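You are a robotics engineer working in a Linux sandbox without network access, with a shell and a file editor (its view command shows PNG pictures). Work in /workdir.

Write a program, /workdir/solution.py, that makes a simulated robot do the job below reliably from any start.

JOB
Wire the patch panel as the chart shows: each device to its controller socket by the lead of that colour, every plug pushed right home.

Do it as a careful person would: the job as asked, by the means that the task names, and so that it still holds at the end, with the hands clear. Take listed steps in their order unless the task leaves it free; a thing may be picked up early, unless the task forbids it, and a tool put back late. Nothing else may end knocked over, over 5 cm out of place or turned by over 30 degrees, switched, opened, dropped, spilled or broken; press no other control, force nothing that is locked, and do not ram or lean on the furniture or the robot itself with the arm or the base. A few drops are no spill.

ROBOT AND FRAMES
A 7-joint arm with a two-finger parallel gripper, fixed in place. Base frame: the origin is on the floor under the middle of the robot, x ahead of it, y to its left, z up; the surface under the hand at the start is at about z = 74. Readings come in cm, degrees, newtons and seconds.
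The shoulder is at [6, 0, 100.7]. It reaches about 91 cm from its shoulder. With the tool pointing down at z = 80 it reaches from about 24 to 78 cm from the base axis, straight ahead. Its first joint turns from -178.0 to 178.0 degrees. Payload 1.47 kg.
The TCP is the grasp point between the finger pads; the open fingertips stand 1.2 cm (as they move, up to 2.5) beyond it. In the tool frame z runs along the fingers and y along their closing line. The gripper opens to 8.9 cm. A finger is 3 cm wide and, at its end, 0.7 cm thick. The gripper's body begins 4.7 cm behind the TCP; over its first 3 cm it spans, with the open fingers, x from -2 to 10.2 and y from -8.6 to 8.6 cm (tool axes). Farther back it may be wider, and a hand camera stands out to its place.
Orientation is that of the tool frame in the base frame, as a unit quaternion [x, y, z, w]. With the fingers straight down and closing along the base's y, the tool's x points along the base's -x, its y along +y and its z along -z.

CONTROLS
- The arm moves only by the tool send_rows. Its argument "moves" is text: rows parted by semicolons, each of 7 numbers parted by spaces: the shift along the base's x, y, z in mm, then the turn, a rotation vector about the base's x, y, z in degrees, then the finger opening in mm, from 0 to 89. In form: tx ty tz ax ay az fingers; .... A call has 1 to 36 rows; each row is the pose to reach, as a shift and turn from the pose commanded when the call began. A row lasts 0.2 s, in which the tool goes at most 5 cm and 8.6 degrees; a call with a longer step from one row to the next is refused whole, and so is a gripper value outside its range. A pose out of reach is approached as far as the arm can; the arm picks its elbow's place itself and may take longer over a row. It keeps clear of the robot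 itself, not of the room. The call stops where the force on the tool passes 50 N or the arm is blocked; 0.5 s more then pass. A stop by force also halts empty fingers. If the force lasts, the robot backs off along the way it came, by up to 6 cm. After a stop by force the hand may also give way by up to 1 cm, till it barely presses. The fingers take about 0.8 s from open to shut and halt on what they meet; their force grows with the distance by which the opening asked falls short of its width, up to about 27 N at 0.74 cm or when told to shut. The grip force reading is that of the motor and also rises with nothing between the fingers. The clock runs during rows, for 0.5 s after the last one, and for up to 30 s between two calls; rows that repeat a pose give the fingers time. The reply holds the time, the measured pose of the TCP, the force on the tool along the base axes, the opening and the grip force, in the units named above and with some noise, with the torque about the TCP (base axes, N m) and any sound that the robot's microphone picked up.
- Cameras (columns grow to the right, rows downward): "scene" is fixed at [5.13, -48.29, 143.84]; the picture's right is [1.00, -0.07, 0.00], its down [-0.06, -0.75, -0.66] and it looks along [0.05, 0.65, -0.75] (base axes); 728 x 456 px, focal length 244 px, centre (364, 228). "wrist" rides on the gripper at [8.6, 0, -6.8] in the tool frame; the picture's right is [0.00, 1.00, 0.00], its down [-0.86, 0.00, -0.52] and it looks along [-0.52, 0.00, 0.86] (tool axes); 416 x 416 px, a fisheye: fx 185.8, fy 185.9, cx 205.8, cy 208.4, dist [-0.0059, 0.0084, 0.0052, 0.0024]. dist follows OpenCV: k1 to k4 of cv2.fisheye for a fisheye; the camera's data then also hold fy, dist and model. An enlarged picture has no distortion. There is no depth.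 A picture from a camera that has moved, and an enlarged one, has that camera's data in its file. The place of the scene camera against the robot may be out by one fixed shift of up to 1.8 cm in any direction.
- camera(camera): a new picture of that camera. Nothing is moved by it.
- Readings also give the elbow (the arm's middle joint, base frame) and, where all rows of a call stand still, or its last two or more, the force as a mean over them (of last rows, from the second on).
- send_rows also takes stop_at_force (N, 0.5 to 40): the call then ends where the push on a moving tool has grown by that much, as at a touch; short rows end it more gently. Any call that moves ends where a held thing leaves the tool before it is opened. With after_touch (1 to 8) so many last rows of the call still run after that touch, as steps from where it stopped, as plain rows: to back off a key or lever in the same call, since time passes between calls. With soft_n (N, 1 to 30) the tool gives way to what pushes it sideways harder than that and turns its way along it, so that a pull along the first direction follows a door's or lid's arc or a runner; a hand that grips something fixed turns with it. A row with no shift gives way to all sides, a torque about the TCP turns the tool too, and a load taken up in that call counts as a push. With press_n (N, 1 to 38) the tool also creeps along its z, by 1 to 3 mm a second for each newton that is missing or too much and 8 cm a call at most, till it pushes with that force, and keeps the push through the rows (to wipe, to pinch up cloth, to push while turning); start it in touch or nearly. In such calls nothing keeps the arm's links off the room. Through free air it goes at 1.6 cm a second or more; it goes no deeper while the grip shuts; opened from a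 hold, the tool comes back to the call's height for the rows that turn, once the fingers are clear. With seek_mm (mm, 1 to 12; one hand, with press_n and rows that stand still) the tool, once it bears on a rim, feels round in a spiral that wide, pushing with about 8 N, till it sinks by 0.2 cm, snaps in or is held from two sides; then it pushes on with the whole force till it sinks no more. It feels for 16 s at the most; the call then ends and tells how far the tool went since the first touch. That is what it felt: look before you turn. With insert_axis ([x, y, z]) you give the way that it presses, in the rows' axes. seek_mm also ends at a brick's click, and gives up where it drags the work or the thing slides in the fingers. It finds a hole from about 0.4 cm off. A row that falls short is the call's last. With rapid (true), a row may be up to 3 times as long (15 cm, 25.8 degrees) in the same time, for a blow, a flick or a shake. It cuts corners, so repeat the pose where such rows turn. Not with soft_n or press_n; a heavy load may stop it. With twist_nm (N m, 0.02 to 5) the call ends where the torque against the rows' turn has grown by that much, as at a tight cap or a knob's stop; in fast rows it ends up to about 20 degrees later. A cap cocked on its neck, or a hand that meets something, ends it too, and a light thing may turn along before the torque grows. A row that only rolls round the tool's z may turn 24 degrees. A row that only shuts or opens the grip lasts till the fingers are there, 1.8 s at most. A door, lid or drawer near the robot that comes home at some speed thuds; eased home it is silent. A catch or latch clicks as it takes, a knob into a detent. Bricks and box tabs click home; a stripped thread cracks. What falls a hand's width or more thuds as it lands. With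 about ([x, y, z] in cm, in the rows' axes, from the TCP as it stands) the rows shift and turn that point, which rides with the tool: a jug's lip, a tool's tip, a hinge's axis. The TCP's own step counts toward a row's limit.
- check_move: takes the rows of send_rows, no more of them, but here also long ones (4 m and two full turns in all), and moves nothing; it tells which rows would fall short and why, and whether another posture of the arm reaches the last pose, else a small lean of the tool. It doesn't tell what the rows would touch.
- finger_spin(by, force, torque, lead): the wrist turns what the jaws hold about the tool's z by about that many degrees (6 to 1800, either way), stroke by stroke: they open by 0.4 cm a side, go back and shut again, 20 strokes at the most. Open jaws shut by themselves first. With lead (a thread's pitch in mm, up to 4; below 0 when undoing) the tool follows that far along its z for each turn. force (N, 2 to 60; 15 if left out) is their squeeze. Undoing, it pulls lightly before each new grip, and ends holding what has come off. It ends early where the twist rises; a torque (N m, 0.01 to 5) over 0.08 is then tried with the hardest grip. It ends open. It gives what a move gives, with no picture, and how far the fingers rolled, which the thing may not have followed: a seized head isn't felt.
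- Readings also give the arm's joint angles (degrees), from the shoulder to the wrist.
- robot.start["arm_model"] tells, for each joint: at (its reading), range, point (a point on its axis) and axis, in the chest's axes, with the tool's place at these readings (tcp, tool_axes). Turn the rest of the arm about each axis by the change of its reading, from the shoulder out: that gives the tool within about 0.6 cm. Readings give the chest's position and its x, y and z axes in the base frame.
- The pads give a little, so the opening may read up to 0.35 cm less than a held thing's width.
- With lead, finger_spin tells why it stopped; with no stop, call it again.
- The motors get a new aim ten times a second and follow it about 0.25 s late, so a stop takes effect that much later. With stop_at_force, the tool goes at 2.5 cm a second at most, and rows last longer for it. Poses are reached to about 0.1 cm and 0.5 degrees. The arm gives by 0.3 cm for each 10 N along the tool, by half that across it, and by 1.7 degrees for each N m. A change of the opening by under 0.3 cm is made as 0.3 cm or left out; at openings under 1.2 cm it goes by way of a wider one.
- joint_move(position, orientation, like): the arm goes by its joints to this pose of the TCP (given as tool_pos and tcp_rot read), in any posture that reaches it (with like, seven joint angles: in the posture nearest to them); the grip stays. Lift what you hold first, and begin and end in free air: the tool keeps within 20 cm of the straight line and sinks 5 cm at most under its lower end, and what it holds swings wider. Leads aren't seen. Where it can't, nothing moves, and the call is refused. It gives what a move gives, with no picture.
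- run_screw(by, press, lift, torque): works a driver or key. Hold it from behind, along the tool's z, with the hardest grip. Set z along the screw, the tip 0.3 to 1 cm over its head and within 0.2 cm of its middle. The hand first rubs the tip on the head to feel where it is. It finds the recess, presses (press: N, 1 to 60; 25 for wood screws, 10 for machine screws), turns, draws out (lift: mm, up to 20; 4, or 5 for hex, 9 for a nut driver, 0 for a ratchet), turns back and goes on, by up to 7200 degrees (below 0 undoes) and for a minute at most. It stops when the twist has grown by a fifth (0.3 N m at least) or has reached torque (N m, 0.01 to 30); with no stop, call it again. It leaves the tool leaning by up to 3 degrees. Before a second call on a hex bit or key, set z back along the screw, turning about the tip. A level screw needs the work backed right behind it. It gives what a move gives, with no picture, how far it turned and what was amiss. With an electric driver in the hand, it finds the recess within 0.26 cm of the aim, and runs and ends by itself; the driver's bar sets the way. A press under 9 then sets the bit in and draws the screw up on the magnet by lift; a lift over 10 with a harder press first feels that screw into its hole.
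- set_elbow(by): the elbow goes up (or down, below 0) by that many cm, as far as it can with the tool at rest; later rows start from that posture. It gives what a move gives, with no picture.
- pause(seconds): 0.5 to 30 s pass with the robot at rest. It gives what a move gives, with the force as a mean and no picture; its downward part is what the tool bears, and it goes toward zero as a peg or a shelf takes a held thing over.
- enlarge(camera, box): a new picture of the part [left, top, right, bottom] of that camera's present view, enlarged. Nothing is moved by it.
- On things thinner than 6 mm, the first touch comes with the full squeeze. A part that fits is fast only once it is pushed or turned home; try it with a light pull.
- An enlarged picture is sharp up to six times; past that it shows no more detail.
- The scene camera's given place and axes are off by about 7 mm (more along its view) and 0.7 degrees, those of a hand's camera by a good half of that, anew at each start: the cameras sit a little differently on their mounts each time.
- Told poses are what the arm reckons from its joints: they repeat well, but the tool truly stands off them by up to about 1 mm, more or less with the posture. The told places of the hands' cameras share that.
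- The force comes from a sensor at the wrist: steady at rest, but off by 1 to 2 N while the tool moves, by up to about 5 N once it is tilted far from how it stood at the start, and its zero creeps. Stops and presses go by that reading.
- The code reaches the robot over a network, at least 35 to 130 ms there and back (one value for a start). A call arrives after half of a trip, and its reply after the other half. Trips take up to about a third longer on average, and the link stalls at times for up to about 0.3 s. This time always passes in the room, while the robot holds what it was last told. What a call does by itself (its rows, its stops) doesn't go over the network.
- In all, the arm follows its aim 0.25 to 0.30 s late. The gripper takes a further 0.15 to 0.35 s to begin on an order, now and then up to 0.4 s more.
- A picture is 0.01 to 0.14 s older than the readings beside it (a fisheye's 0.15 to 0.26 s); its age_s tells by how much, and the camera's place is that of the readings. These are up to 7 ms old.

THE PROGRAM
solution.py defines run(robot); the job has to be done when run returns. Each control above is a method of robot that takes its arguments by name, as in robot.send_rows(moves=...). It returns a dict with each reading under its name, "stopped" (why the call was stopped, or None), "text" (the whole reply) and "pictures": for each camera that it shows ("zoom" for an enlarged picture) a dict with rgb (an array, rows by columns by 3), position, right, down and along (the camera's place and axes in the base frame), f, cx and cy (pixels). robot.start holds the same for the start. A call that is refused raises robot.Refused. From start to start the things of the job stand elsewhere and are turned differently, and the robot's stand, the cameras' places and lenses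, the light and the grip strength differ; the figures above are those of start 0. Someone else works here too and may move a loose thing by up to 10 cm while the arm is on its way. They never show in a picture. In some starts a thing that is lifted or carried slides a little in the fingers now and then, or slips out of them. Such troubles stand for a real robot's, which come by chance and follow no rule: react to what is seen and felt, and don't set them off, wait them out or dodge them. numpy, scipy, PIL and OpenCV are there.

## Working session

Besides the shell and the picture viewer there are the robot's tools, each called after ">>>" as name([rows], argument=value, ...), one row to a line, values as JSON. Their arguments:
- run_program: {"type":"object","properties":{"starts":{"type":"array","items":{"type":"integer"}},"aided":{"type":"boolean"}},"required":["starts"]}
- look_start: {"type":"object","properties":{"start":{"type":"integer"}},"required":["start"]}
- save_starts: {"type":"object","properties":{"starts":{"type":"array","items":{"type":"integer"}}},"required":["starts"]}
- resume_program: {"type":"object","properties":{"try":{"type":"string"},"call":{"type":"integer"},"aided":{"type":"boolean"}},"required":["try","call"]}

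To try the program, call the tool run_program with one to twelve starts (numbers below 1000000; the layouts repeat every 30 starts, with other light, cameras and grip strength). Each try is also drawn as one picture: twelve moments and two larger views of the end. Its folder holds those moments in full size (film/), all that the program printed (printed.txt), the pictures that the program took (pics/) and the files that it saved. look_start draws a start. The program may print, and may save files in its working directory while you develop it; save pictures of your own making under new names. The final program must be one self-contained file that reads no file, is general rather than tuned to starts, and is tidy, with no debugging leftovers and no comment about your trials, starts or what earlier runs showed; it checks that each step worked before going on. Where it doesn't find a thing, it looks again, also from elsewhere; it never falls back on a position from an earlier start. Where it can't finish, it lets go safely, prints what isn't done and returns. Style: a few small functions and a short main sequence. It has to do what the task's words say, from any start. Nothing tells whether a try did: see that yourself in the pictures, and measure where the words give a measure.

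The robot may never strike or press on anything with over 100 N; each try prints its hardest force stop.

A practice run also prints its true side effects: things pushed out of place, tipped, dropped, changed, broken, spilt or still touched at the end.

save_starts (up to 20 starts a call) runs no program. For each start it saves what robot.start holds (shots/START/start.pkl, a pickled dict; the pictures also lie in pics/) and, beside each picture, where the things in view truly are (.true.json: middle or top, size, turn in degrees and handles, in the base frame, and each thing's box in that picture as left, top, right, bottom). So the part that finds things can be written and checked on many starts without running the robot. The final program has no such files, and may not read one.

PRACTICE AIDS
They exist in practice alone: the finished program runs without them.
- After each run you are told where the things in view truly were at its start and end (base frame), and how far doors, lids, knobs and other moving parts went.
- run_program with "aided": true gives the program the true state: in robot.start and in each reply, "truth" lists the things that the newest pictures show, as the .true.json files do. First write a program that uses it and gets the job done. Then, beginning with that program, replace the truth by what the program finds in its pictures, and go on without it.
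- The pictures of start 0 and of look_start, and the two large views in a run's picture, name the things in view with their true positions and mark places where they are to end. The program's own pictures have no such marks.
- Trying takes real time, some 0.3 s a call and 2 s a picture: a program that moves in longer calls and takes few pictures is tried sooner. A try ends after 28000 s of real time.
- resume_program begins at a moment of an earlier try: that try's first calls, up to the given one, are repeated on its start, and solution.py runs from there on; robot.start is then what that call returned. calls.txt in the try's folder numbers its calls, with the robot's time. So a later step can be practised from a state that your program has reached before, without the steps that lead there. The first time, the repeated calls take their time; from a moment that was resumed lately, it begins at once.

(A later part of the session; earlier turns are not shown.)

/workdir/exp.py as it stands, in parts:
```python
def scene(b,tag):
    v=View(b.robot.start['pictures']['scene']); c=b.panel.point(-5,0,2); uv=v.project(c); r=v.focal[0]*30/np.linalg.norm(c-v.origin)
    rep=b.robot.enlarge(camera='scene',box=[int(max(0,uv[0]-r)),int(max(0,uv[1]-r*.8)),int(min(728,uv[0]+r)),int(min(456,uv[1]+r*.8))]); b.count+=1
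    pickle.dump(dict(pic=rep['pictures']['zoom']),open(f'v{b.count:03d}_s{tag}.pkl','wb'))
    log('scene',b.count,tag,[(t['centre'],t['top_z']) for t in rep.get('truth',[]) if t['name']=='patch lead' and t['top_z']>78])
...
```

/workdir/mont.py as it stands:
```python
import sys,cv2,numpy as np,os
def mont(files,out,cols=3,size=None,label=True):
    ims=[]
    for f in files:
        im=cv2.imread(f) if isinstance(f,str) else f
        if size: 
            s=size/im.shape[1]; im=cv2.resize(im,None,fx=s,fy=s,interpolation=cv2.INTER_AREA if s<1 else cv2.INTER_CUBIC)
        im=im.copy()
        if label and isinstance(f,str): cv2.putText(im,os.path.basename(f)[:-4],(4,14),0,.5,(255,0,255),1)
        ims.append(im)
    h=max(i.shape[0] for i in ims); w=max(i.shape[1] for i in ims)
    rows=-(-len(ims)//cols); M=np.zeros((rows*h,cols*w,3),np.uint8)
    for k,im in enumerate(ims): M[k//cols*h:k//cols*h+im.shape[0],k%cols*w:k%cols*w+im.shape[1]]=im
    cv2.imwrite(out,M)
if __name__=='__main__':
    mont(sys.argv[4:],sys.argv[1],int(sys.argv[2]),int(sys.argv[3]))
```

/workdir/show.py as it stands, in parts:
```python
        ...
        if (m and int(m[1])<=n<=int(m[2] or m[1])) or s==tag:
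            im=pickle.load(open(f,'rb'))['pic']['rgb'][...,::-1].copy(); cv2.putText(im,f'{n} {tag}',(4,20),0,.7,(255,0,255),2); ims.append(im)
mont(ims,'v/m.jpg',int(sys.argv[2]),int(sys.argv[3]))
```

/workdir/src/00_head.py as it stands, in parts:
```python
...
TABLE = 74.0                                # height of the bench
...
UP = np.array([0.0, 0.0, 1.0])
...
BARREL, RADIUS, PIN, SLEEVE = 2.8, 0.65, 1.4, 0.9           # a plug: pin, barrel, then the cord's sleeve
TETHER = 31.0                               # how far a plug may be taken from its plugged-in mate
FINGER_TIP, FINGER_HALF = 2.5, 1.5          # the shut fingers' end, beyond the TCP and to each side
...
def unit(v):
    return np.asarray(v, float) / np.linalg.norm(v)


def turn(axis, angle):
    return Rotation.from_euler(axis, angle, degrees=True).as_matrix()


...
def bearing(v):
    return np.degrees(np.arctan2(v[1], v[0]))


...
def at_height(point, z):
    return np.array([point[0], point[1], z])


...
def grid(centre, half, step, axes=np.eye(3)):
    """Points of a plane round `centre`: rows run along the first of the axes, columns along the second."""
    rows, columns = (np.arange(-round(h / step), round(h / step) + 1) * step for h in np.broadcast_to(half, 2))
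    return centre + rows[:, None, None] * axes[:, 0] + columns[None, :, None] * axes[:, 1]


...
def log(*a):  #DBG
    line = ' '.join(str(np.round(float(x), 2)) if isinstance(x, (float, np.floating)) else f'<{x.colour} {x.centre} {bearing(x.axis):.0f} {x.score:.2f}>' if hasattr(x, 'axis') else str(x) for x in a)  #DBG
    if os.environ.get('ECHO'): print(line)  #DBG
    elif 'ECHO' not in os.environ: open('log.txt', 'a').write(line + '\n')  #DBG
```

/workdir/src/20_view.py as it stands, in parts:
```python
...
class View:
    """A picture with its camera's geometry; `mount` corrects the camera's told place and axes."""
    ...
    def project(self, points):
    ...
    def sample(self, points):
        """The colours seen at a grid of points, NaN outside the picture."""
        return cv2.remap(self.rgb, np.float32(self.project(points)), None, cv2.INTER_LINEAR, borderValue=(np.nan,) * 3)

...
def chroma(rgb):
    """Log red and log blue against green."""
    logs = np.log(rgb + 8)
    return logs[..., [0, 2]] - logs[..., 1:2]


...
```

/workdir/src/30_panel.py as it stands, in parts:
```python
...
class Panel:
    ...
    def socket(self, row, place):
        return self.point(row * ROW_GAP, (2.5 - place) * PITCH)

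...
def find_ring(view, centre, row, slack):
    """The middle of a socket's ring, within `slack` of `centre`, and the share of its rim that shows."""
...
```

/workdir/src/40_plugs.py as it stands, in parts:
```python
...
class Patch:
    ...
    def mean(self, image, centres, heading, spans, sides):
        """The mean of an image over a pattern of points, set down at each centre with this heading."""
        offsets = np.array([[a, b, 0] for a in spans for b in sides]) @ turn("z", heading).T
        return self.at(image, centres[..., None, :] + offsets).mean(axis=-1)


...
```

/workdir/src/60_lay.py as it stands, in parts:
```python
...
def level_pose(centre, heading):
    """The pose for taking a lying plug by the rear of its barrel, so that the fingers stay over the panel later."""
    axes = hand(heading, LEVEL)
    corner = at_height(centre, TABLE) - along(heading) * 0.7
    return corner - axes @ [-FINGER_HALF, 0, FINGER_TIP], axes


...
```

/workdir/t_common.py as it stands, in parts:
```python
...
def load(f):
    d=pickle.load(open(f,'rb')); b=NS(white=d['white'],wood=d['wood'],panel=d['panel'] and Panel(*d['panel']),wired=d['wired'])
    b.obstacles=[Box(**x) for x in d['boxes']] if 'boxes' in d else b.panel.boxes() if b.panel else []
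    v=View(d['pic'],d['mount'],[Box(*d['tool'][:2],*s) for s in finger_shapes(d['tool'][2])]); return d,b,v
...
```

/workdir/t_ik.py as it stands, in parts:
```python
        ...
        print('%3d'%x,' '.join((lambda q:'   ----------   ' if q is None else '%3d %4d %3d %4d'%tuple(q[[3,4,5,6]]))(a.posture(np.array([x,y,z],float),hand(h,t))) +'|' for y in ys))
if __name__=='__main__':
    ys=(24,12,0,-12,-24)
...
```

View /workdir/v/a.jpg

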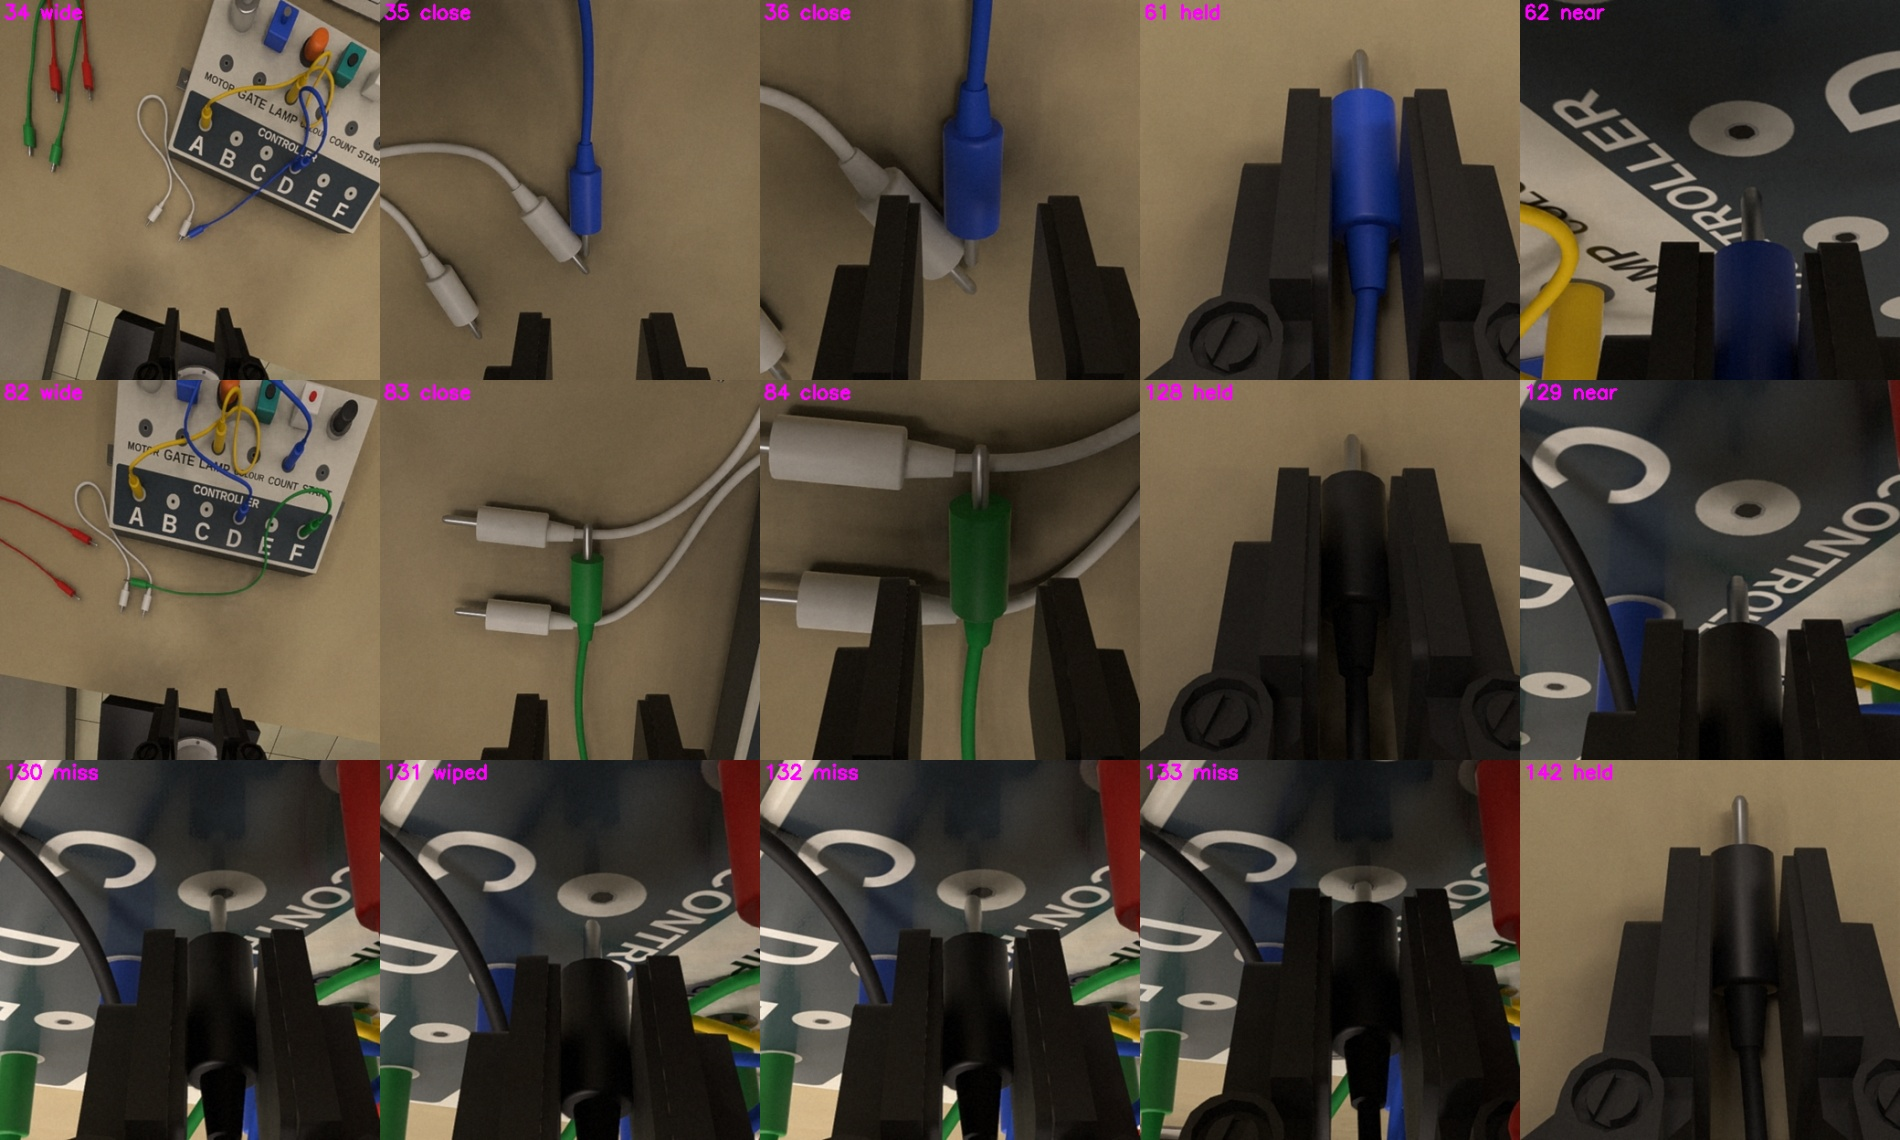

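View /workdir/v/m.jpg

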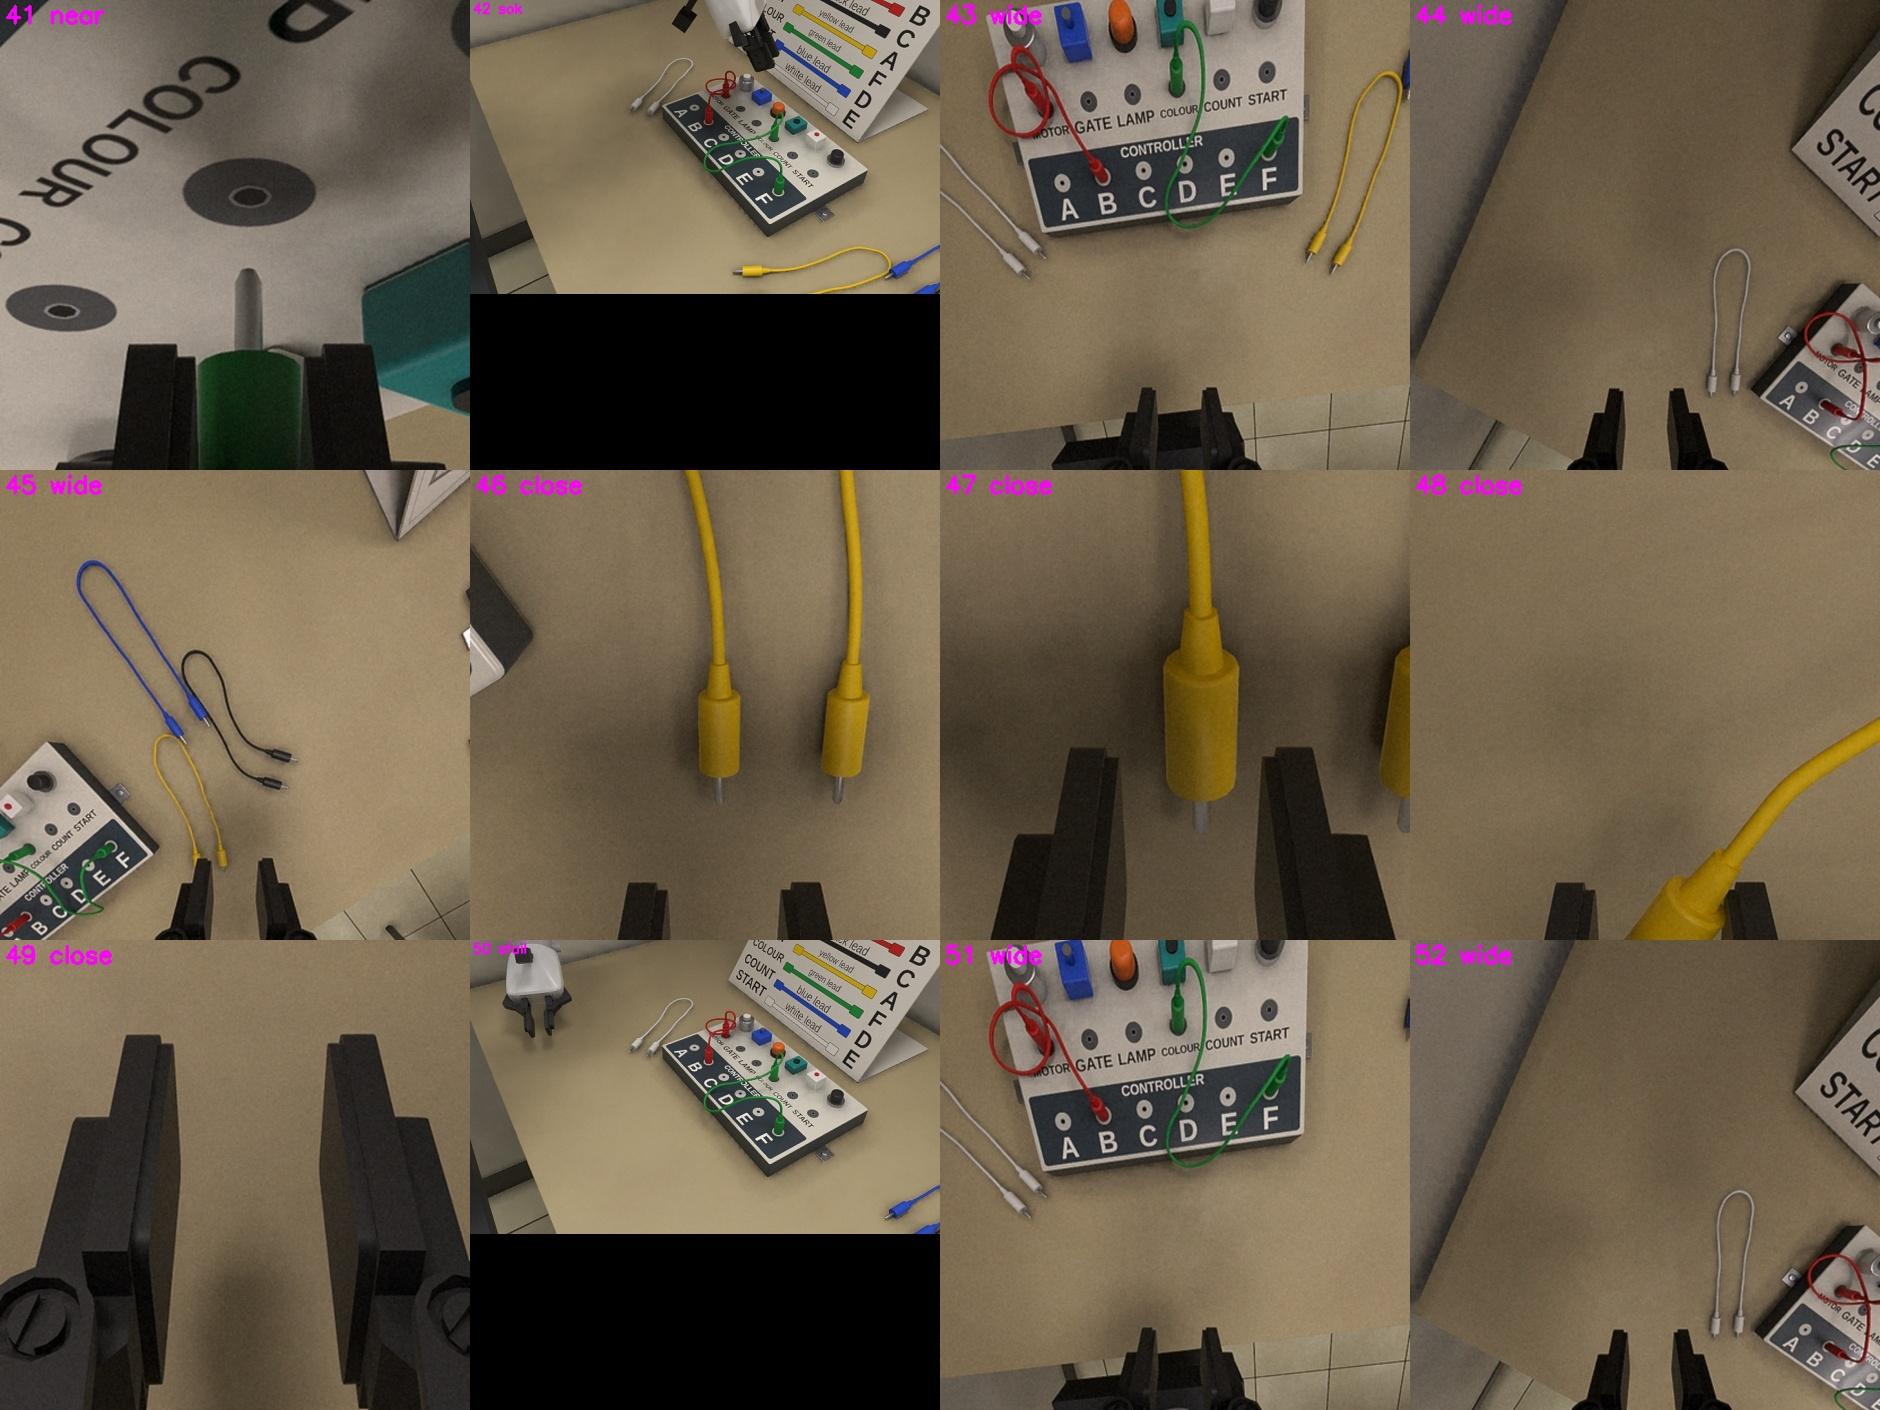

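```bash
cd /workdir && cat t_common.py; sed -n 1,5p runs/016_start3/calls.txt | cut -c1-300; tail -12 runs/016_start3/calls.txt | cut -c1-250; nproc; free -g | head -2; df -h . | tail -1; du -sh runs
```

```text
import os,glob,warnings; os.environ.setdefault('ECHO','1'); warnings.simplefilter('ignore')
for f in sorted(glob.glob('src/*.py')): exec(open(f).read())
from types import SimpleNamespace as NS
from mont import mont
def load(f):
    d=pickle.load(open(f,'rb')); b=NS(white=d['white'],wood=d['wood'],panel=d['panel'] and Panel(*d['panel']),wired=d['wired'])
    b.obstacles=[Box(**x) for x in d['boxes']] if 'boxes' in d else b.panel.boxes() if b.panel else []
    v=View(d['pic'],d['mount'],[Box(*d['tool'][:2],*s) for s in finger_shapes(d['tool'][2])]); return d,b,v
def patch_of(f):
    d,b,v=load(f); c=at_height(d['centre'],TABLE+RADIUS); r=d['radius']; return d,b,v,Patch(v,grid(c,r*1.15,max(.06,r/170)),b)
1 3.9 s joint_move
2 5.2 s send_rows
3 5.3 s enlarge
4 7.2 s joint_move
5 8.5 s send_rows
787 1270.9 s enlarge
788 1272.0 s send_rows
789 1274.3 s send_rows
790 1275.2 s send_rows
791 1277.1 s send_rows
792 1277.2 s enlarge
793 1280.8 s send_rows
794 1281.7 s joint_move
795 1281.9 s enlarge
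796 1282.8 s send_rows
797 1284.5 s send_rows
798 1285.5 s joint_move
2
               total        used        free      shared  buff/cache   available
Mem:               3           0           3           0           0           3
/dev/vda        252G  3.1G   79G   4% /
1.7G	runs
```

```bash
cd /workdir && cat > src/42_held.py <<'EOF'
# ---------------------------------------------------------------- the plug in the hand

@dataclass
class Held:
    """How a plug sits in the fingers, in the tool frame."""
    front: np.ndarray       # the middle of the barrel's front face
    axis: np.ndarray
    score: float = 0.0

    @property
    def tip(self):
        return self.front + self.axis * PIN


def edge_strength(view, fronts, axes):
    """How clearly the rim of the barrel and the pin's sides and end show, for each of many poses of a plug."""
    sight = fronts - view.origin
    side = np.cross(sight, axes)
    side, sight = (v / np.linalg.norm(v, axis=-1, keepdims=True) for v in (side, sight))
    near, onward, ball = np.cross(sight * 0 + axes, side), np.cross(side, sight), fronts + axes * (PIN - PIN_RADIUS)
    near = near * -np.sign(np.sum(near * sight, axis=-1, keepdims=True))
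    rim = [(fronts + RADIUS * (np.cos(a) * near + np.sin(a) * side), onward) for a in np.linspace(-0.9, 0.9, 8)]
    flanks = [(fronts + axes * s + side * r, side) for s in (0.55, 0.75, 0.95, 1.15) for r in (-PIN_RADIUS, PIN_RADIUS)]
    end = [(ball + way * PIN_RADIUS, way) for way in (np.cos(a) * onward + np.sin(a) * side for a in np.linspace(-1.1, 1.1, 8))]
    points, normals = (np.stack(column, axis=1) for column in zip(*rim, *flanks, *end))
    inner, outer = (np.log(view.sample(points + normals * offset) + 12) for offset in (-0.025, 0.025))
    return np.tanh(np.linalg.norm(np.nan_to_num(outer - inner), axis=-1) / 0.35).mean(axis=-1)


def fit_held(view, arm, held, lever):
    """Fit a held plug to a picture: it may have slid, and turned about a point `lever` behind its front."""
    best, across = np.zeros(4), np.cross(held.axis, [0, 1, 0])
    for spans, counts in (((0.5, 0.1, 0.42, 0.14), (21, 7, 25, 7)), ((0.04, 0.03, 0.04, 0.04), (7,) * 4)):
        x = best + np.array(list(itertools.product(*(np.linspace(-s, s, n) for s, n in zip(spans, counts)))))
        axes = held.axis + x[:, 2:3] * across + x[:, 3:] * [0, 1, 0]
        axes /= np.linalg.norm(axes, axis=-1, keepdims=True)
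        fronts = held.front + x[:, :1] * held.axis + x[:, 1:2] * [0, 1, 0] + (axes - held.axis) * [lever, 0, lever]
        scores = edge_strength(view, arm.place + fronts @ arm.axes.T, axes @ arm.axes.T)
        n = np.argmax(scores - 0.12 * np.abs(x[:, 2]) - 0.08 * np.abs(x[:, 0]))
        best = x[n]
    return Held(fronts[n], axes[n], scores[n])


EOF
sed -i 's/^TETHER = 31.0 /PIN_RADIUS = 0.18\nTETHER = 31.0 /' src/00_head.py
cat > t_held.py <<'EOF'
import sys; exec(open('t_common.py').read())
place0,level=level_pose(UP*(TABLE+RADIUS),0)
NOM=Held(([BARREL/2,0,TABLE+RADIUS]-place0)@level, np.array([1.,0,0])@level)
def desc(h):
    f=(h.front-NOM.front)@level.T; a=h.axis@level.T; t=(h.tip-NOM.tip)@level.T
    return f's{f[0]:.2f} y{f[1]:.2f} h{f[2]:.2f} p{-np.degrees(np.arcsin(a[2])):.0f} w{np.degrees(np.arcsin(a[1])):.0f}', f'tip {t[0]:.2f} {t[1]:.2f} {t[2]:.2f} sc{h.score:.2f}'
def draw(v,arm,h,tag):
    im=np.ascontiguousarray(v.picture['rgb'][...,::-1]); im=np.uint8(255*(im/255.)**.7)
    F=arm.place+arm.axes@h.front; A=arm.axes@h.axis; s=unit(np.cross(F-v.origin,A)); n=np.cross(A,s); n*=-np.sign(n@(F-v.origin)); o=np.cross(s,unit(F-v.origin))
    P=[F+RADIUS*(np.cos(a)*n+np.sin(a)*s) for a in np.linspace(-1.2,1.2,9)]+[F+A*l+s*r for l in(.55,.85,1.15) for r in(-PIN_RADIUS,PIN_RADIUS)]+[F+A*(PIN-PIN_RADIUS)+PIN_RADIUS*(np.cos(a)*o+np.sin(a)*s) for a in(-.8,0,.8)]
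    c=v.project(F+A*.5); x0,y0=int(max(0,c[0]-90)),int(max(0,c[1]-90)); k=2
    im=cv2.resize(im[y0:y0+180,x0:x0+180],None,fx=k,fy=k,interpolation=cv2.INTER_CUBIC)
    for p in v.project(P): cv2.circle(im,(int((p[0]-x0+.5)*k),int((p[1]-y0+.5)*k)),1,(255,0,255),-1)
    for i,t in enumerate((tag,*desc(h))): cv2.putText(im,t,(2,im.shape[0]-45+18*i),0,.55,(0,255,255),1)
    return im
if __name__=='__main__':
  ims=[]
  for spec in sys.argv[1:]:
    run,rng=spec.split(':'); lo,hi=map(int,rng.split('-')); h=None
    for f in sorted(glob.glob(f'runs/{run}/v*_*.pkl')):
        n=int(os.path.basename(f)[1:4]); tag=os.path.basename(f)[5:-4]
        if not lo<=n<=hi or tag not in('held','near','miss'): continue
        d,b,v=load(f); arm=NS(place=d['tool'][0],axes=d['tool'][1]); t0=time.time()
        if tag=='held':
            nom=Held((at_height(arm.place+arm.axes@NOM.front,TABLE+RADIUS)-arm.place)@arm.axes,NOM.axis); h=g=fit_held(v,arm,nom,0)
        elif h is None: continue
        else: g=fit_held(v,arm,h,2.1)
        print(run,n,tag,*desc(g),round(time.time()-t0,1)); ims.append(draw(v,arm,g,f'{n} {tag}'))
  mont(ims[:36],'v/m.jpg',6,300)
EOF
python t_held.py 016_start0:16-26 016_start0:35-36 016_start0:50-51 016_start0:58-58 016_start0:103-107 016_start0:160-162 016_start3:61-62 016_start3:128-132 016_start8:66-68  016_start1:23-25 016_start1:58-59
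```

```text
016_start0 16 held s-0.10 y-0.01 h-0.13 p1 w-1 tip -0.10 -0.03 -0.15 sc0.74 0.2
016_start0 17 near s-0.18 y-0.01 h-0.11 p-0 w1 tip -0.18 0.01 -0.11 sc0.85 0.1
016_start0 18 miss s-0.20 y-0.00 h-0.03 p-2 w0 tip -0.20 -0.00 0.02 sc0.81 0.1
016_start0 20 miss s-0.23 y-0.01 h-0.03 p-2 w0 tip -0.23 -0.01 0.02 sc0.82 0.1
016_start0 21 miss s-0.11 y0.01 h-0.52 p11 w-1 tip -0.14 -0.01 -0.80 sc0.86 0.2
016_start0 25 held s-0.04 y0.13 h-0.12 p0 w2 tip -0.04 0.18 -0.14 sc0.79 0.1
016_start0 26 near s-0.05 y0.15 h-0.15 p1 w1 tip -0.05 0.18 -0.18 sc0.96 0.1
016_start0 35 held s-0.02 y0.08 h-0.09 p0 w0 tip -0.02 0.08 -0.10 sc0.86 0.1
016_start0 36 near s0.01 y0.09 h-0.34 p7 w-1 tip -0.00 0.06 -0.51 sc0.79 0.1
016_start0 50 held s-0.06 y0.01 h-0.03 p2 w0 tip -0.06 0.01 -0.07 sc0.74 0.1
016_start0 51 near s-0.17 y-0.05 h-0.10 p4 w3 tip -0.17 0.02 -0.19 sc0.72 0.1
016_start0 58 held s-0.03 y0.07 h-0.12 p1 w-2 tip -0.03 0.02 -0.13 sc0.86 0.1
016_start0 103 held s-0.01 y0.13 h-0.12 p18 w6 tip -0.09 0.28 -0.57 sc0.57 0.1
016_start0 104 near s-0.05 y0.09 h-0.11 p19 w2 tip -0.12 0.15 -0.56 sc0.72 0.1
016_start0 105 miss s-0.07 y0.03 h-0.03 p17 w1 tip -0.13 0.05 -0.43 sc0.87 0.1
016_start0 107 miss s-0.10 y0.02 h-0.08 p18 w1 tip -0.17 0.04 -0.51 sc0.87 0.1
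016_start0 160 held s-0.10 y0.05 h-0.09 p11 w1 tip -0.13 0.06 -0.36 sc0.79 0.1
016_start0 161 near s-0.15 y-0.01 h-0.20 p14 w-0 tip -0.20 -0.01 -0.55 sc0.86 0.1
016_start0 162 miss s-0.22 y0.01 h0.00 p9 w-2 tip -0.24 -0.03 -0.22 sc0.72 0.1
016_start3 61 held s-0.18 y-0.07 h-0.12 p10 w1 tip -0.20 -0.05 -0.38 sc0.76 0.1
016_start3 62 near s-0.19 y-0.10 h-0.02 p8 w1 tip -0.20 -0.08 -0.20 sc0.78 0.1
016_start3 128 held s-0.22 y0.06 h0.01 p14 w0 tip -0.27 0.06 -0.33 sc0.79 0.1
016_start3 129 near s-0.37 y0.07 h0.04 p14 w0 tip -0.41 0.07 -0.30 sc0.94 0.1
016_start3 130 miss s-0.39 y0.08 h0.08 p13 w-1 tip -0.43 0.06 -0.24 sc0.88 0.1
016_start3 132 miss s-0.40 y0.07 h0.08 p13 w0 tip -0.44 0.07 -0.24 sc0.87 0.1
016_start8 66 held s-0.00 y-0.03 h-0.06 p-0 w8 tip -0.01 0.16 -0.06 sc0.32 0.1
016_start8 67 near s0.04 y-0.10 h-0.20 p4 w2 tip 0.03 -0.05 -0.29 sc0.51 0.1
016_start8 68 miss s-0.03 y-0.12 h0.04 p-3 w-2 tip -0.04 -0.18 0.11 sc0.80 0.1
016_start1 23 held s-0.05 y0.02 h-0.02 p1 w3 tip -0.05 0.09 -0.04 sc0.76 0.1
016_start1 24 near s-0.14 y-0.02 h-0.10 p3 w1 tip -0.14 -0.01 -0.16 sc0.94 0.1
016_start1 25 miss s-0.17 y-0.01 h-0.17 p5 w2 tip -0.17 0.04 -0.29 sc0.90 0.1
016_start1 58 held s-0.07 y-0.05 h-0.12 p1 w1 tip -0.07 -0.04 -0.14 sc0.80 0.1
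016_start1 59 near s-0.22 y-0.06 h-0.12 p1 w1 tip -0.22 -0.04 -0.14 sc0.78 0.1
```

View /workdir/v/m.jpg

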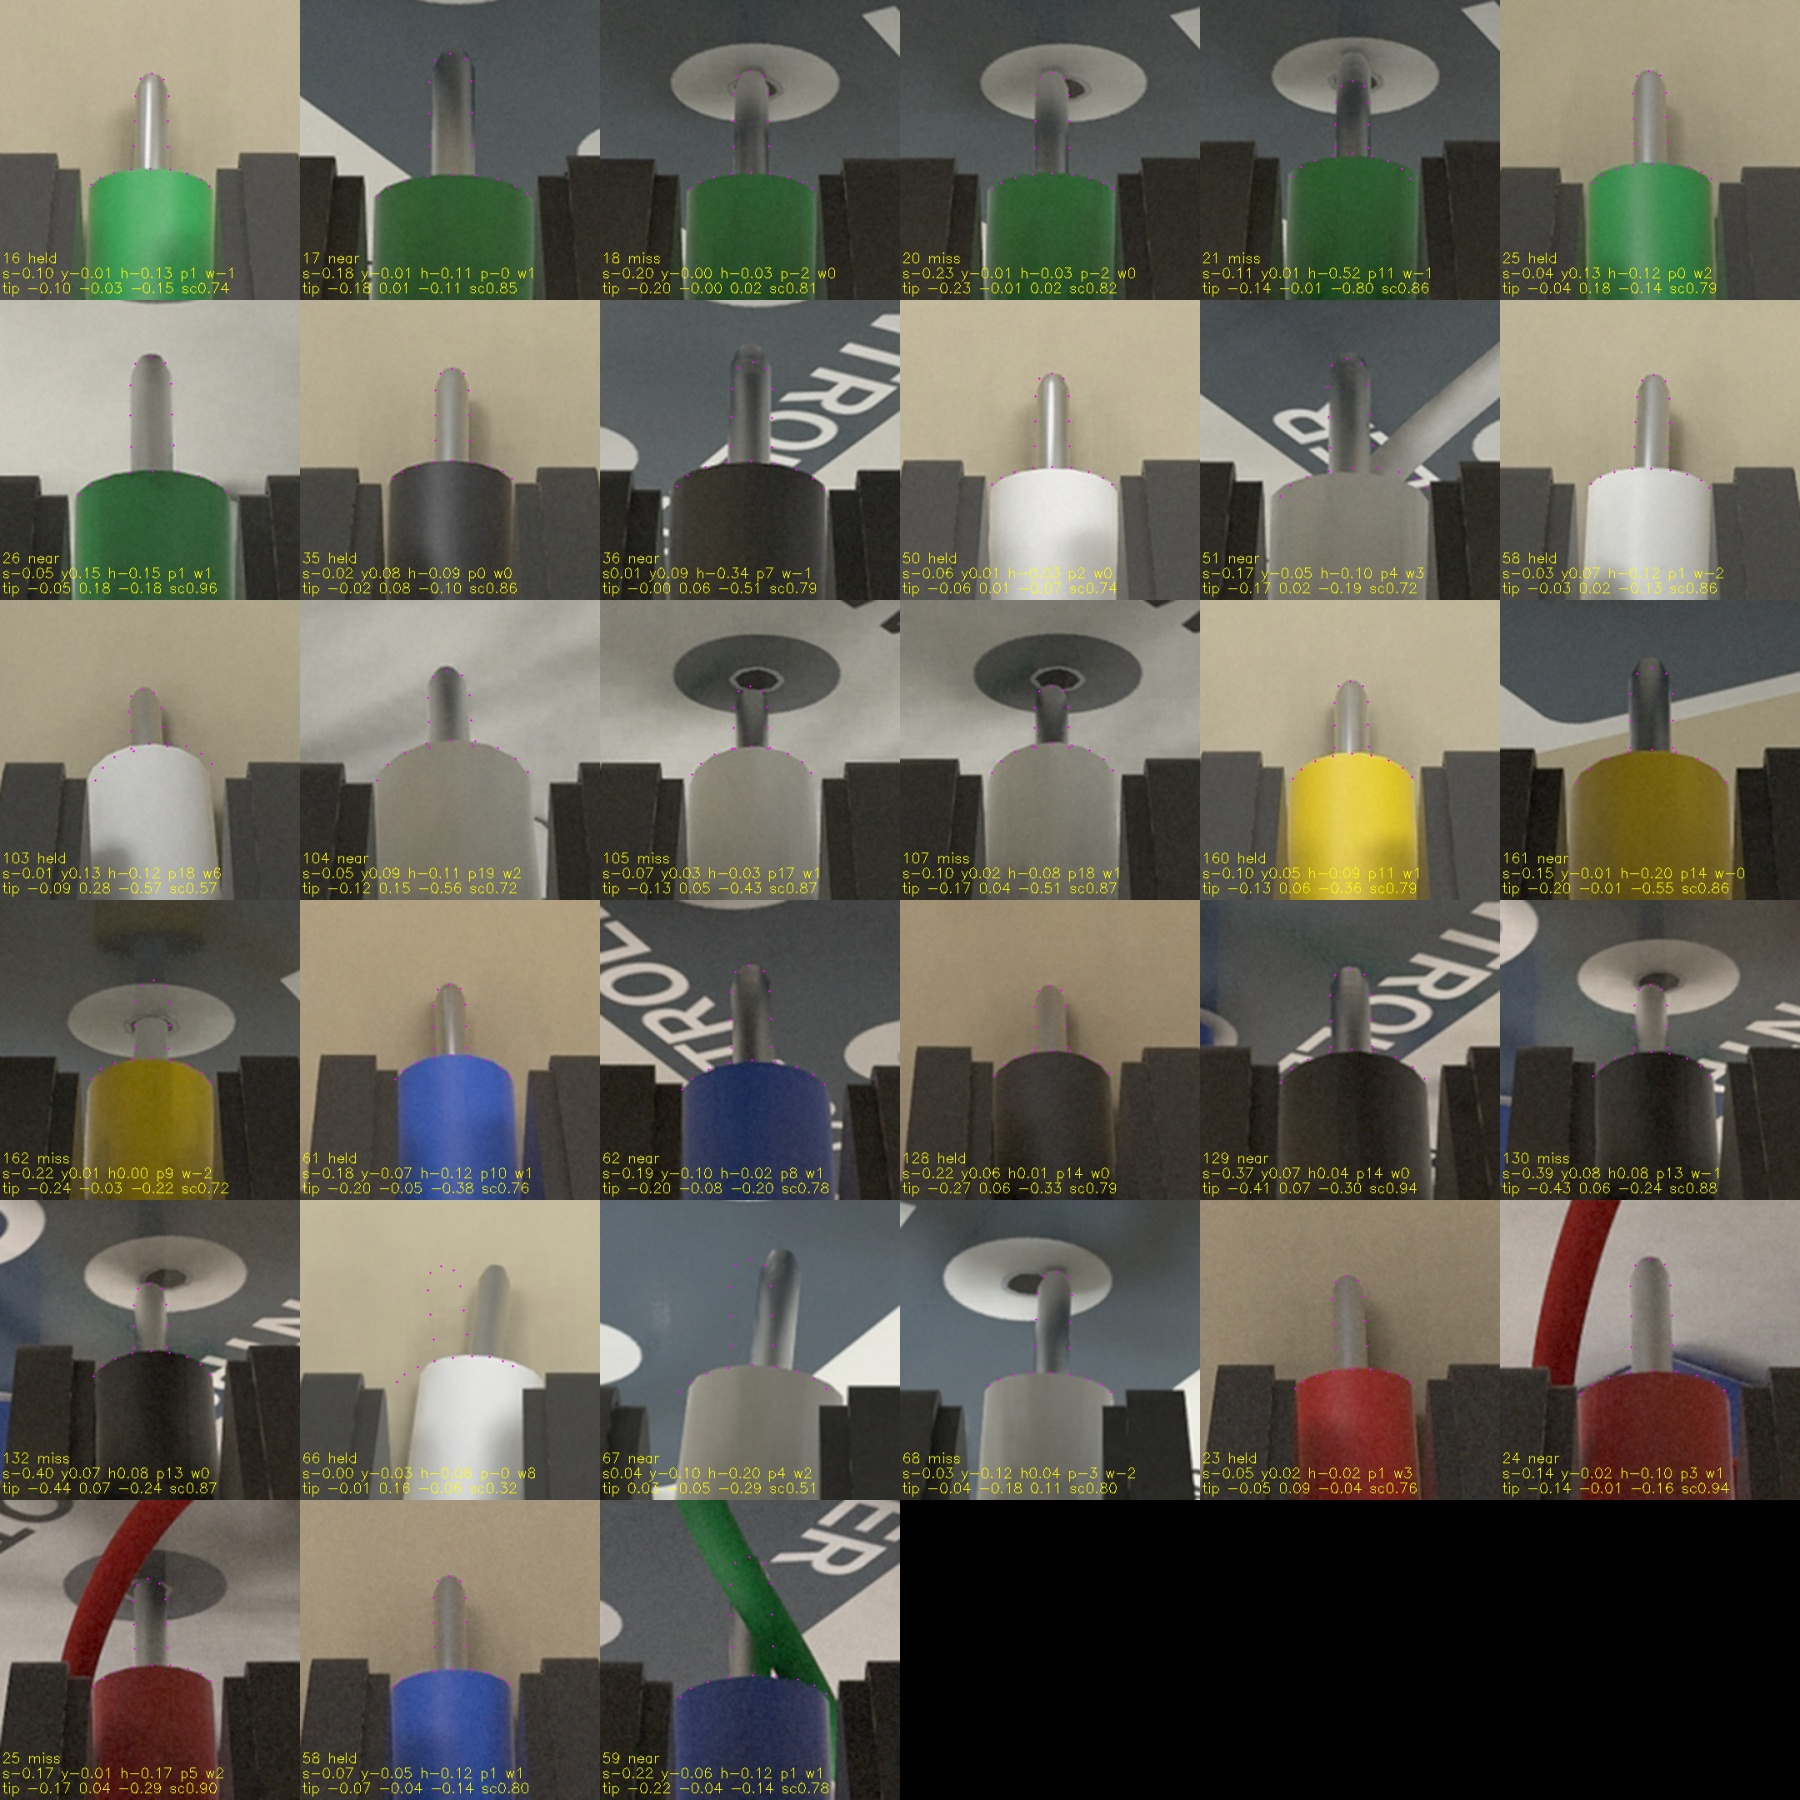

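```bash
cd /workdir && cat > src/42_held.py <<'EOF'
# ---------------------------------------------------------------- the plug in the hand

@dataclass
class Held:
    """How a plug sits in the fingers, in the tool frame."""
    front: np.ndarray       # the middle of the barrel's front face
    axis: np.ndarray
    score: float = 0.0

    @property
    def tip(self):
        return self.front + self.axis * PIN


def edge_strength(view, fronts, axes):
    """How clearly the barrel's front rim and the pin's sides and end show, for each of many poses of a plug."""
    sight = unit(fronts - view.origin)
    side = unit(np.cross(sight, axes))
    near, onward, ball = np.cross(side, axes), np.cross(side, sight), fronts + axes * (PIN - PIN_RADIUS)
    arc = lambda middle, spread: (np.cos(a) * middle + np.sin(a) * side for a in np.linspace(-spread, spread, 8))
    edges = [*((fronts + way * RADIUS, onward) for way in arc(near, 0.9)), *((ball + way * PIN_RADIUS, way) for way in arc(onward, 1.1)),
             *((fronts + axes * s + side * r, side) for s in (0.55, 0.75, 0.95, 1.15) for r in (-PIN_RADIUS, PIN_RADIUS))]
    points, normals = (np.stack(column, axis=1) for column in zip(*edges))
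    inner, outer = (np.log(view.sample(points + normals * offset) + 12) for offset in (-0.025, 0.025))
    return np.tanh(np.linalg.norm(np.nan_to_num(outer - inner), axis=-1) / 0.35).mean(axis=-1)


def fit_held(view, arm, held, tilt=0.0):
    """Fit a held plug to a picture: how far it has slid and swerved, and how it dips, by up to `tilt` radians."""
    best, sideways = np.zeros(4), np.array([0, 1, 0])
    for spans, counts in (((0.6, 0.25, 0.15, tilt), (25, 11, 7, 15)), ((0.04, 0.04, 0.04, tilt / 8), (7,) * 4)):
        x = best + np.array(list(itertools.product(*(np.unique(np.linspace(-s, s, n)) for s, n in zip(spans, counts)))))
        fronts = held.front + x[:, :1] * held.axis + x[:, 1:2] * sideways
        axes = unit(held.axis + x[:, 2:3] * sideways + x[:, 3:] * np.cross(held.axis, sideways))
        scores = edge_strength(view, arm.place + fronts @ arm.axes.T, axes @ arm.axes.T)
        n = np.argmax(scores - 0.15 * np.abs(x).sum(axis=1))
        best = x[n]
    return Held(fronts[n], axes[n], scores[n])


EOF
python - <<'EOF'
import re
s=open('/workdir/src/00_head.py').read()
s=s.replace("return np.asarray(v, float) / np.linalg.norm(v)","return np.asarray(v, float) / np.linalg.norm(v, axis=-1, keepdims=True)")
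open('/workdir/src/00_head.py','w').write(s)
s=open('/workdir/t_held.py').read()
s=s.replace("fit_held(v,arm,nom,0)","fit_held(v,arm,nom,.42)").replace("fit_held(v,arm,h,2.1)","fit_held(v,arm,h)")
open('/workdir/t_held.py','w').write(s)
EOF
cat > t_aim.py <<'EOF'
import re; exec(open('t_held.py').read().split("if __name__")[0])
def ring3(v,target,row):
    ring,share=find_ring(v,target,row,.3); return ring,share
R=[]
for run in sorted(glob.glob('runs/016_*')):
    L=open(run+'/log.txt').read().split('\n'); pics={}; last=None
    for l in L:
        m=re.match(r'  pic (\d+) (\w+)',l)
        if m: pics[m[2]]=int(m[1])
        if l.startswith('   .'): last=np.array(re.search(r'\[(.*?)\]',l)[1].split(),float)
        if l.startswith('ring'): sock=eval(l[5:11]); tries=0
        if l.startswith('SEAT'):
            tries+=1
            if l.startswith('SEAT True') and tries==1:
                d,b,v=load(f"{run}/v{pics['held']:03d}_held.pkl"); arm=NS(place=d['tool'][0],axes=d['tool'][1])
                h=fit_held(v,arm,Held((at_height(arm.place+arm.axes@NOM.front,TABLE+RADIUS)-arm.place)@arm.axes,NOM.axis),.42)
                d,b,v=load(f"{run}/v{pics['near']:03d}_near.pkl"); arm=NS(place=d['tool'][0],axes=d['tool'][1]); g=fit_held(v,arm,h)
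                S=b.panel.socket(*sock); ring,share=find_ring(v,S,sock[0],.3); hd=bearing(np.cross(UP,arm.axes[:,1])); T=turn('z',hd)
                r=[((last+arm.axes@k.tip-t)@T) for t,k in((S,NOM),(S,h),(S,g),(ring,h),(ring,g))]
                print(run[-7:],pics['near'],sock,round(hd),desc(h)[0],f'{h.score:.2f} {g.score:.2f} {share:.2f}',*[x[:2] for x in r],r[2][2].round(2)); R.append(r)
R=np.array(R); print(R.mean(0),R.std(0),sep='\n')
EOF
python t_aim.py
```

```text
_start0 26 (1, 3) 130 s-0.04 y0.15 h-0.12 p0 w1 0.80 0.94 1.00 [ 0.16 -0.09] [0.03 0.08] [0.03 0.08] [-0.05  0.01] [-0.05  0.01] -1.4
_start0 36 (0, 2) 118 s-0.03 y0.07 h-0.09 p0 w0 0.86 0.76 1.00 [ 0.07 -0.08] [-0.02 -0.  ] [-0.02  0.01] [-0.01 -0.02] [-0.01 -0.01] -1.4
_start0 41 (1, 1) 130 s0.08 y-0.01 h-0.12 p0 w-1 0.76 0.84 1.00 [ 0.15 -0.04] [ 0.01 -0.07] [0.01 0.07] [-0.03 -0.13] [-0.03  0.02] -1.44
_start0 51 (0, 4) -118 s-0.07 y0.00 h-0.03 p0 w0 0.74 0.70 1.00 [-0.06  0.02] [-0.1   0.02] [-0.1  0. ] [-0.06 -0.04] [-0.05 -0.05] -1.35
_start0 96 (0, 4) -118 s0.04 y-0.00 h-0.11 p3 w1 0.77 0.65 1.00 [ 0.07 -0.03] [-0.12 -0.01] [-0.12  0.04] [-0.14 -0.01] [-0.14  0.03] -1.5
_start0 128 (0, 1) -118 s-0.02 y0.05 h-0.10 p0 w-1 0.79 0.81 1.00 [ 0.08 -0.02] [-0.02  0.02] [-0.02 -0.03] [-0.02  0.01] [-0.02 -0.03] -1.39
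_start0 133 (1, 0) 130 s-0.08 y0.07 h-0.11 p0 w0 0.82 0.85 1.00 [ 0.16 -0.04] [0.05 0.03] [0.05 0.06] [ 0.03 -0.02] [0.03 0.01] -1.39
_start0 143 (0, 3) 118 s-0.04 y0.07 h-0.01 p2 w-1 0.83 0.77 1.00 [ 0.03 -0.05] [-0.04  0.01] [-0.03  0.01] [-0.05 -0.04] [-0.05 -0.03] -1.39
_start0 148 (1, 4) -130 s-0.06 y-0.10 h-0.05 p0 w-4 0.72 0.81 0.75 [-0.   -0.02] [-0.05 -0.21] [-0.05 -0.11] [-0.07 -0.22] [-0.07 -0.13] -1.45
_start1 36 (0, 5) -118 s-0.02 y-0.01 h-0.11 p0 w-1 0.75 0.74 1.00 [0.2  0.06] [0.08 0.03] [0.08 0.03] [ 0.07 -0.03] [ 0.07 -0.03] -1.36
_start1 41 (1, 3) 130 s-0.09 y-0.06 h0.02 p0 w-1 0.74 0.97 1.00 [0.14 0.07] [ 0.16 -0.01] [0.16 0.02] [-0.02 -0.05] [-0.02 -0.02] -1.44
_start1 66 (1, 4) -130 s-0.07 y0.05 h-0.13 p1 w1 0.77 0.95 1.00 [0.18 0.  ] [0.01 0.07] [0.01 0.05] [-0.    0.08] [-0.    0.06] -1.44
_start1 94 (0, 4) -118 s-0.05 y0.01 h-0.11 p1 w0 0.77 0.79 1.00 [ 0.19 -0.01] [0.06 0.  ] [ 0.06 -0.02] [ 0.05 -0.04] [ 0.05 -0.07] -1.38
_start1 150 (0, 2) 118 s0.01 y-0.04 h-0.10 p1 w0 0.79 0.80 0.80 [0.12 0.04] [-0.01  0.  ] [-0.01  0.05] [-0.08 -0.05] [-0.08 -0.  ] -1.29
_start1 155 (1, 1) 130 s-0.00 y0.02 h-0.13 p3 w2 0.77 0.88 1.00 [0.24 0.1 ] [0.03 0.16] [0.03 0.04] [-0.13  0.09] [-0.14 -0.02] -1.44
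_start3 17 (0, 0) 118 s-0.07 y0.09 h0.01 p0 w2 0.84 0.80 1.00 [ 0.01 -0.05] [0.01 0.08] [0.01 0.1 ] [0.01 0.07] [0.01 0.1 ] -1.41
_start3 22 (1, 2) -130 s-0.03 y0.01 h-0.03 p-0 w1 0.77 0.66 0.88 [0.05 0.01] [0.01 0.05] [0.01 0.17] [-0.01  0.08] [-0.01  0.2 ] -1.46
_start3 32 (0, 3) -119 s-0.05 y-0.11 h-0.06 p0 w-2 0.77 0.73 0.88 [0.08 0.04] [ 0.02 -0.11] [ 0.02 -0.13] [ 0.03 -0.11] [ 0.03 -0.13] -1.47
_start3 62 (0, 3) -118 s-0.16 y-0.08 h-0.12 p11 w1 0.76 0.72 1.00 [-0.14  0.04] [-0.54 -0.02] [-0.53 -0.05] [-0.56  0.04] [-0.56  0.01] -1.57
_start3 70 (1, 4) -130 s-0.06 y-0.01 h-0.11 p4 w-1 0.82 0.96 1.00 [0.04 0.04] [-0.18 -0.  ] [-0.17 -0.04] [-0.26  0.02] [-0.25 -0.01] -1.41
_start3 80 (0, 5) -118 s0.05 y0.01 h-0.12 p0 w0 0.75 0.76 1.00 [0.11 0.06] [-0.02  0.07] [-0.02  0.02] [-0.02  0.03] [-0.02 -0.02] -1.44
_start3 111 (0, 1) -118 s-0.00 y0.01 h-0.12 p1 w1 0.73 0.79 1.00 [0.08 0.06] [-0.06  0.11] [-0.06  0.08] [-0.11  0.15] [-0.11  0.13] -1.48
_start3 119 (1, 0) 130 s-0.05 y-0.01 h-0.03 p-0 w-1 0.84 0.91 1.00 [ 0.   -0.08] [-0.03 -0.12] [-0.03 -0.13] [-0.05 -0.1 ] [-0.05 -0.11] -1.44
_start3 143 (0, 2) -118 s0.01 y0.00 h-0.09 p0 w0 0.79 0.77 1.00 [0.11 0.07] [0.02 0.07] [0.02 0.03] [-0.04  0.09] [-0.04  0.05] -1.48
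_start8 17 (0, 4) -118 s-0.04 y0.02 h-0.12 p1 w0 0.76 0.82 1.00 [ 0.11 -0.09] [-0.04 -0.06] [-0.04 -0.09] [-0.07 -0.01] [-0.07 -0.04] -1.43
[[ 0.09  0.   -1.51]
 [-0.03  0.01 -1.48]
 [-0.03  0.01 -1.43]
 [-0.06 -0.01 -1.48]
 [-0.06 -0.   -1.43]]
[[0.08 0.06 0.09]
 [0.12 0.08 0.07]
 [0.12 0.07 0.05]
 [0.12 0.08 0.07]
 [0.12 0.07 0.05]]
```

```bash
cd /workdir && cat > t_edge.py <<'EOF'
exec(open('t_common.py').read()); import json
ims=[]
for s in range(30):
    st=pickle.load(open(f'shots/{s}/start.pkl','rb')); v=View(st['pictures']['scene'])
    T=json.load(open(glob.glob(f'shots/{s}/pics/*scene.true.json')[0])); T=T if isinstance(T,list) else T.get('things',T)
    P=grid(np.array([35.,0,TABLE]),(25,70),.5); rgb=np.nan_to_num(v.sample(P)); c=chroma(rgb)
    ref=np.median(c[45:55,120:160].reshape(-1,2),0); w=np.linalg.norm(c-ref,axis=-1)<.07
    e=[P[np.argmax(ndimage.uniform_filter1d(w[:,j-6:j+6].mean(1),3)>.5),0,0] for j in(90,140,190)]
    print(s,e,[t.get('centre') or t.get('middle') or t.get('top') for t in T if 'panel' in t['name']][:1])
    ims.append(np.uint8(rgb[::-1,::-1,::-1]))
mont(ims,'v/m.jpg',5,380)
EOF
python t_edge.py
```

```text
0 [15.0, 19.0, 20.0] []
1 [22.5, 22.5, 23.5] []
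2 [13.0, 17.0, 17.5] []
3 [18.0, 18.0, 18.0] []
4 [23.5, 23.5, 23.0] []
5 [10.0, 17.5, 18.0] []
6 [20.0, 20.0, 19.5] []
7 [22.0, 18.0, 24.0] []
8 [13.5, 16.5, 22.0] []
9 [20.5, 19.0, 21.0] []
10 [14.0, 18.0, 21.5] []
11 [18.0, 18.0, 18.0] []
12 [17.5, 17.5, 18.0] []
13 [14.5, 18.0, 16.0] []
14 [10.0, 17.0, 16.5] []
15 [17.5, 18.0, 17.5] []
16 [15.0, 10.0, 10.0] []
17 [20.5, 21.0, 21.0] []
18 [26.5, 17.5, 17.5] []
19 [13.5, 19.0, 20.0] []
20 [13.0, 20.5, 26.5] []
21 [24.5, 24.5, 24.0] []
22 [22.5, 23.0, 29.5] []
23 [17.5, 18.0, 18.0] []
24 [19.0, 19.0, 19.5] []
25 [19.0, 19.0, 19.0] []
26 [19.0, 18.0, 18.5] []
27 [26.0, 18.0, 18.5] []
28 [14.5, 19.5, 28.0] []
29 [16.5, 17.0, 17.0] []
```

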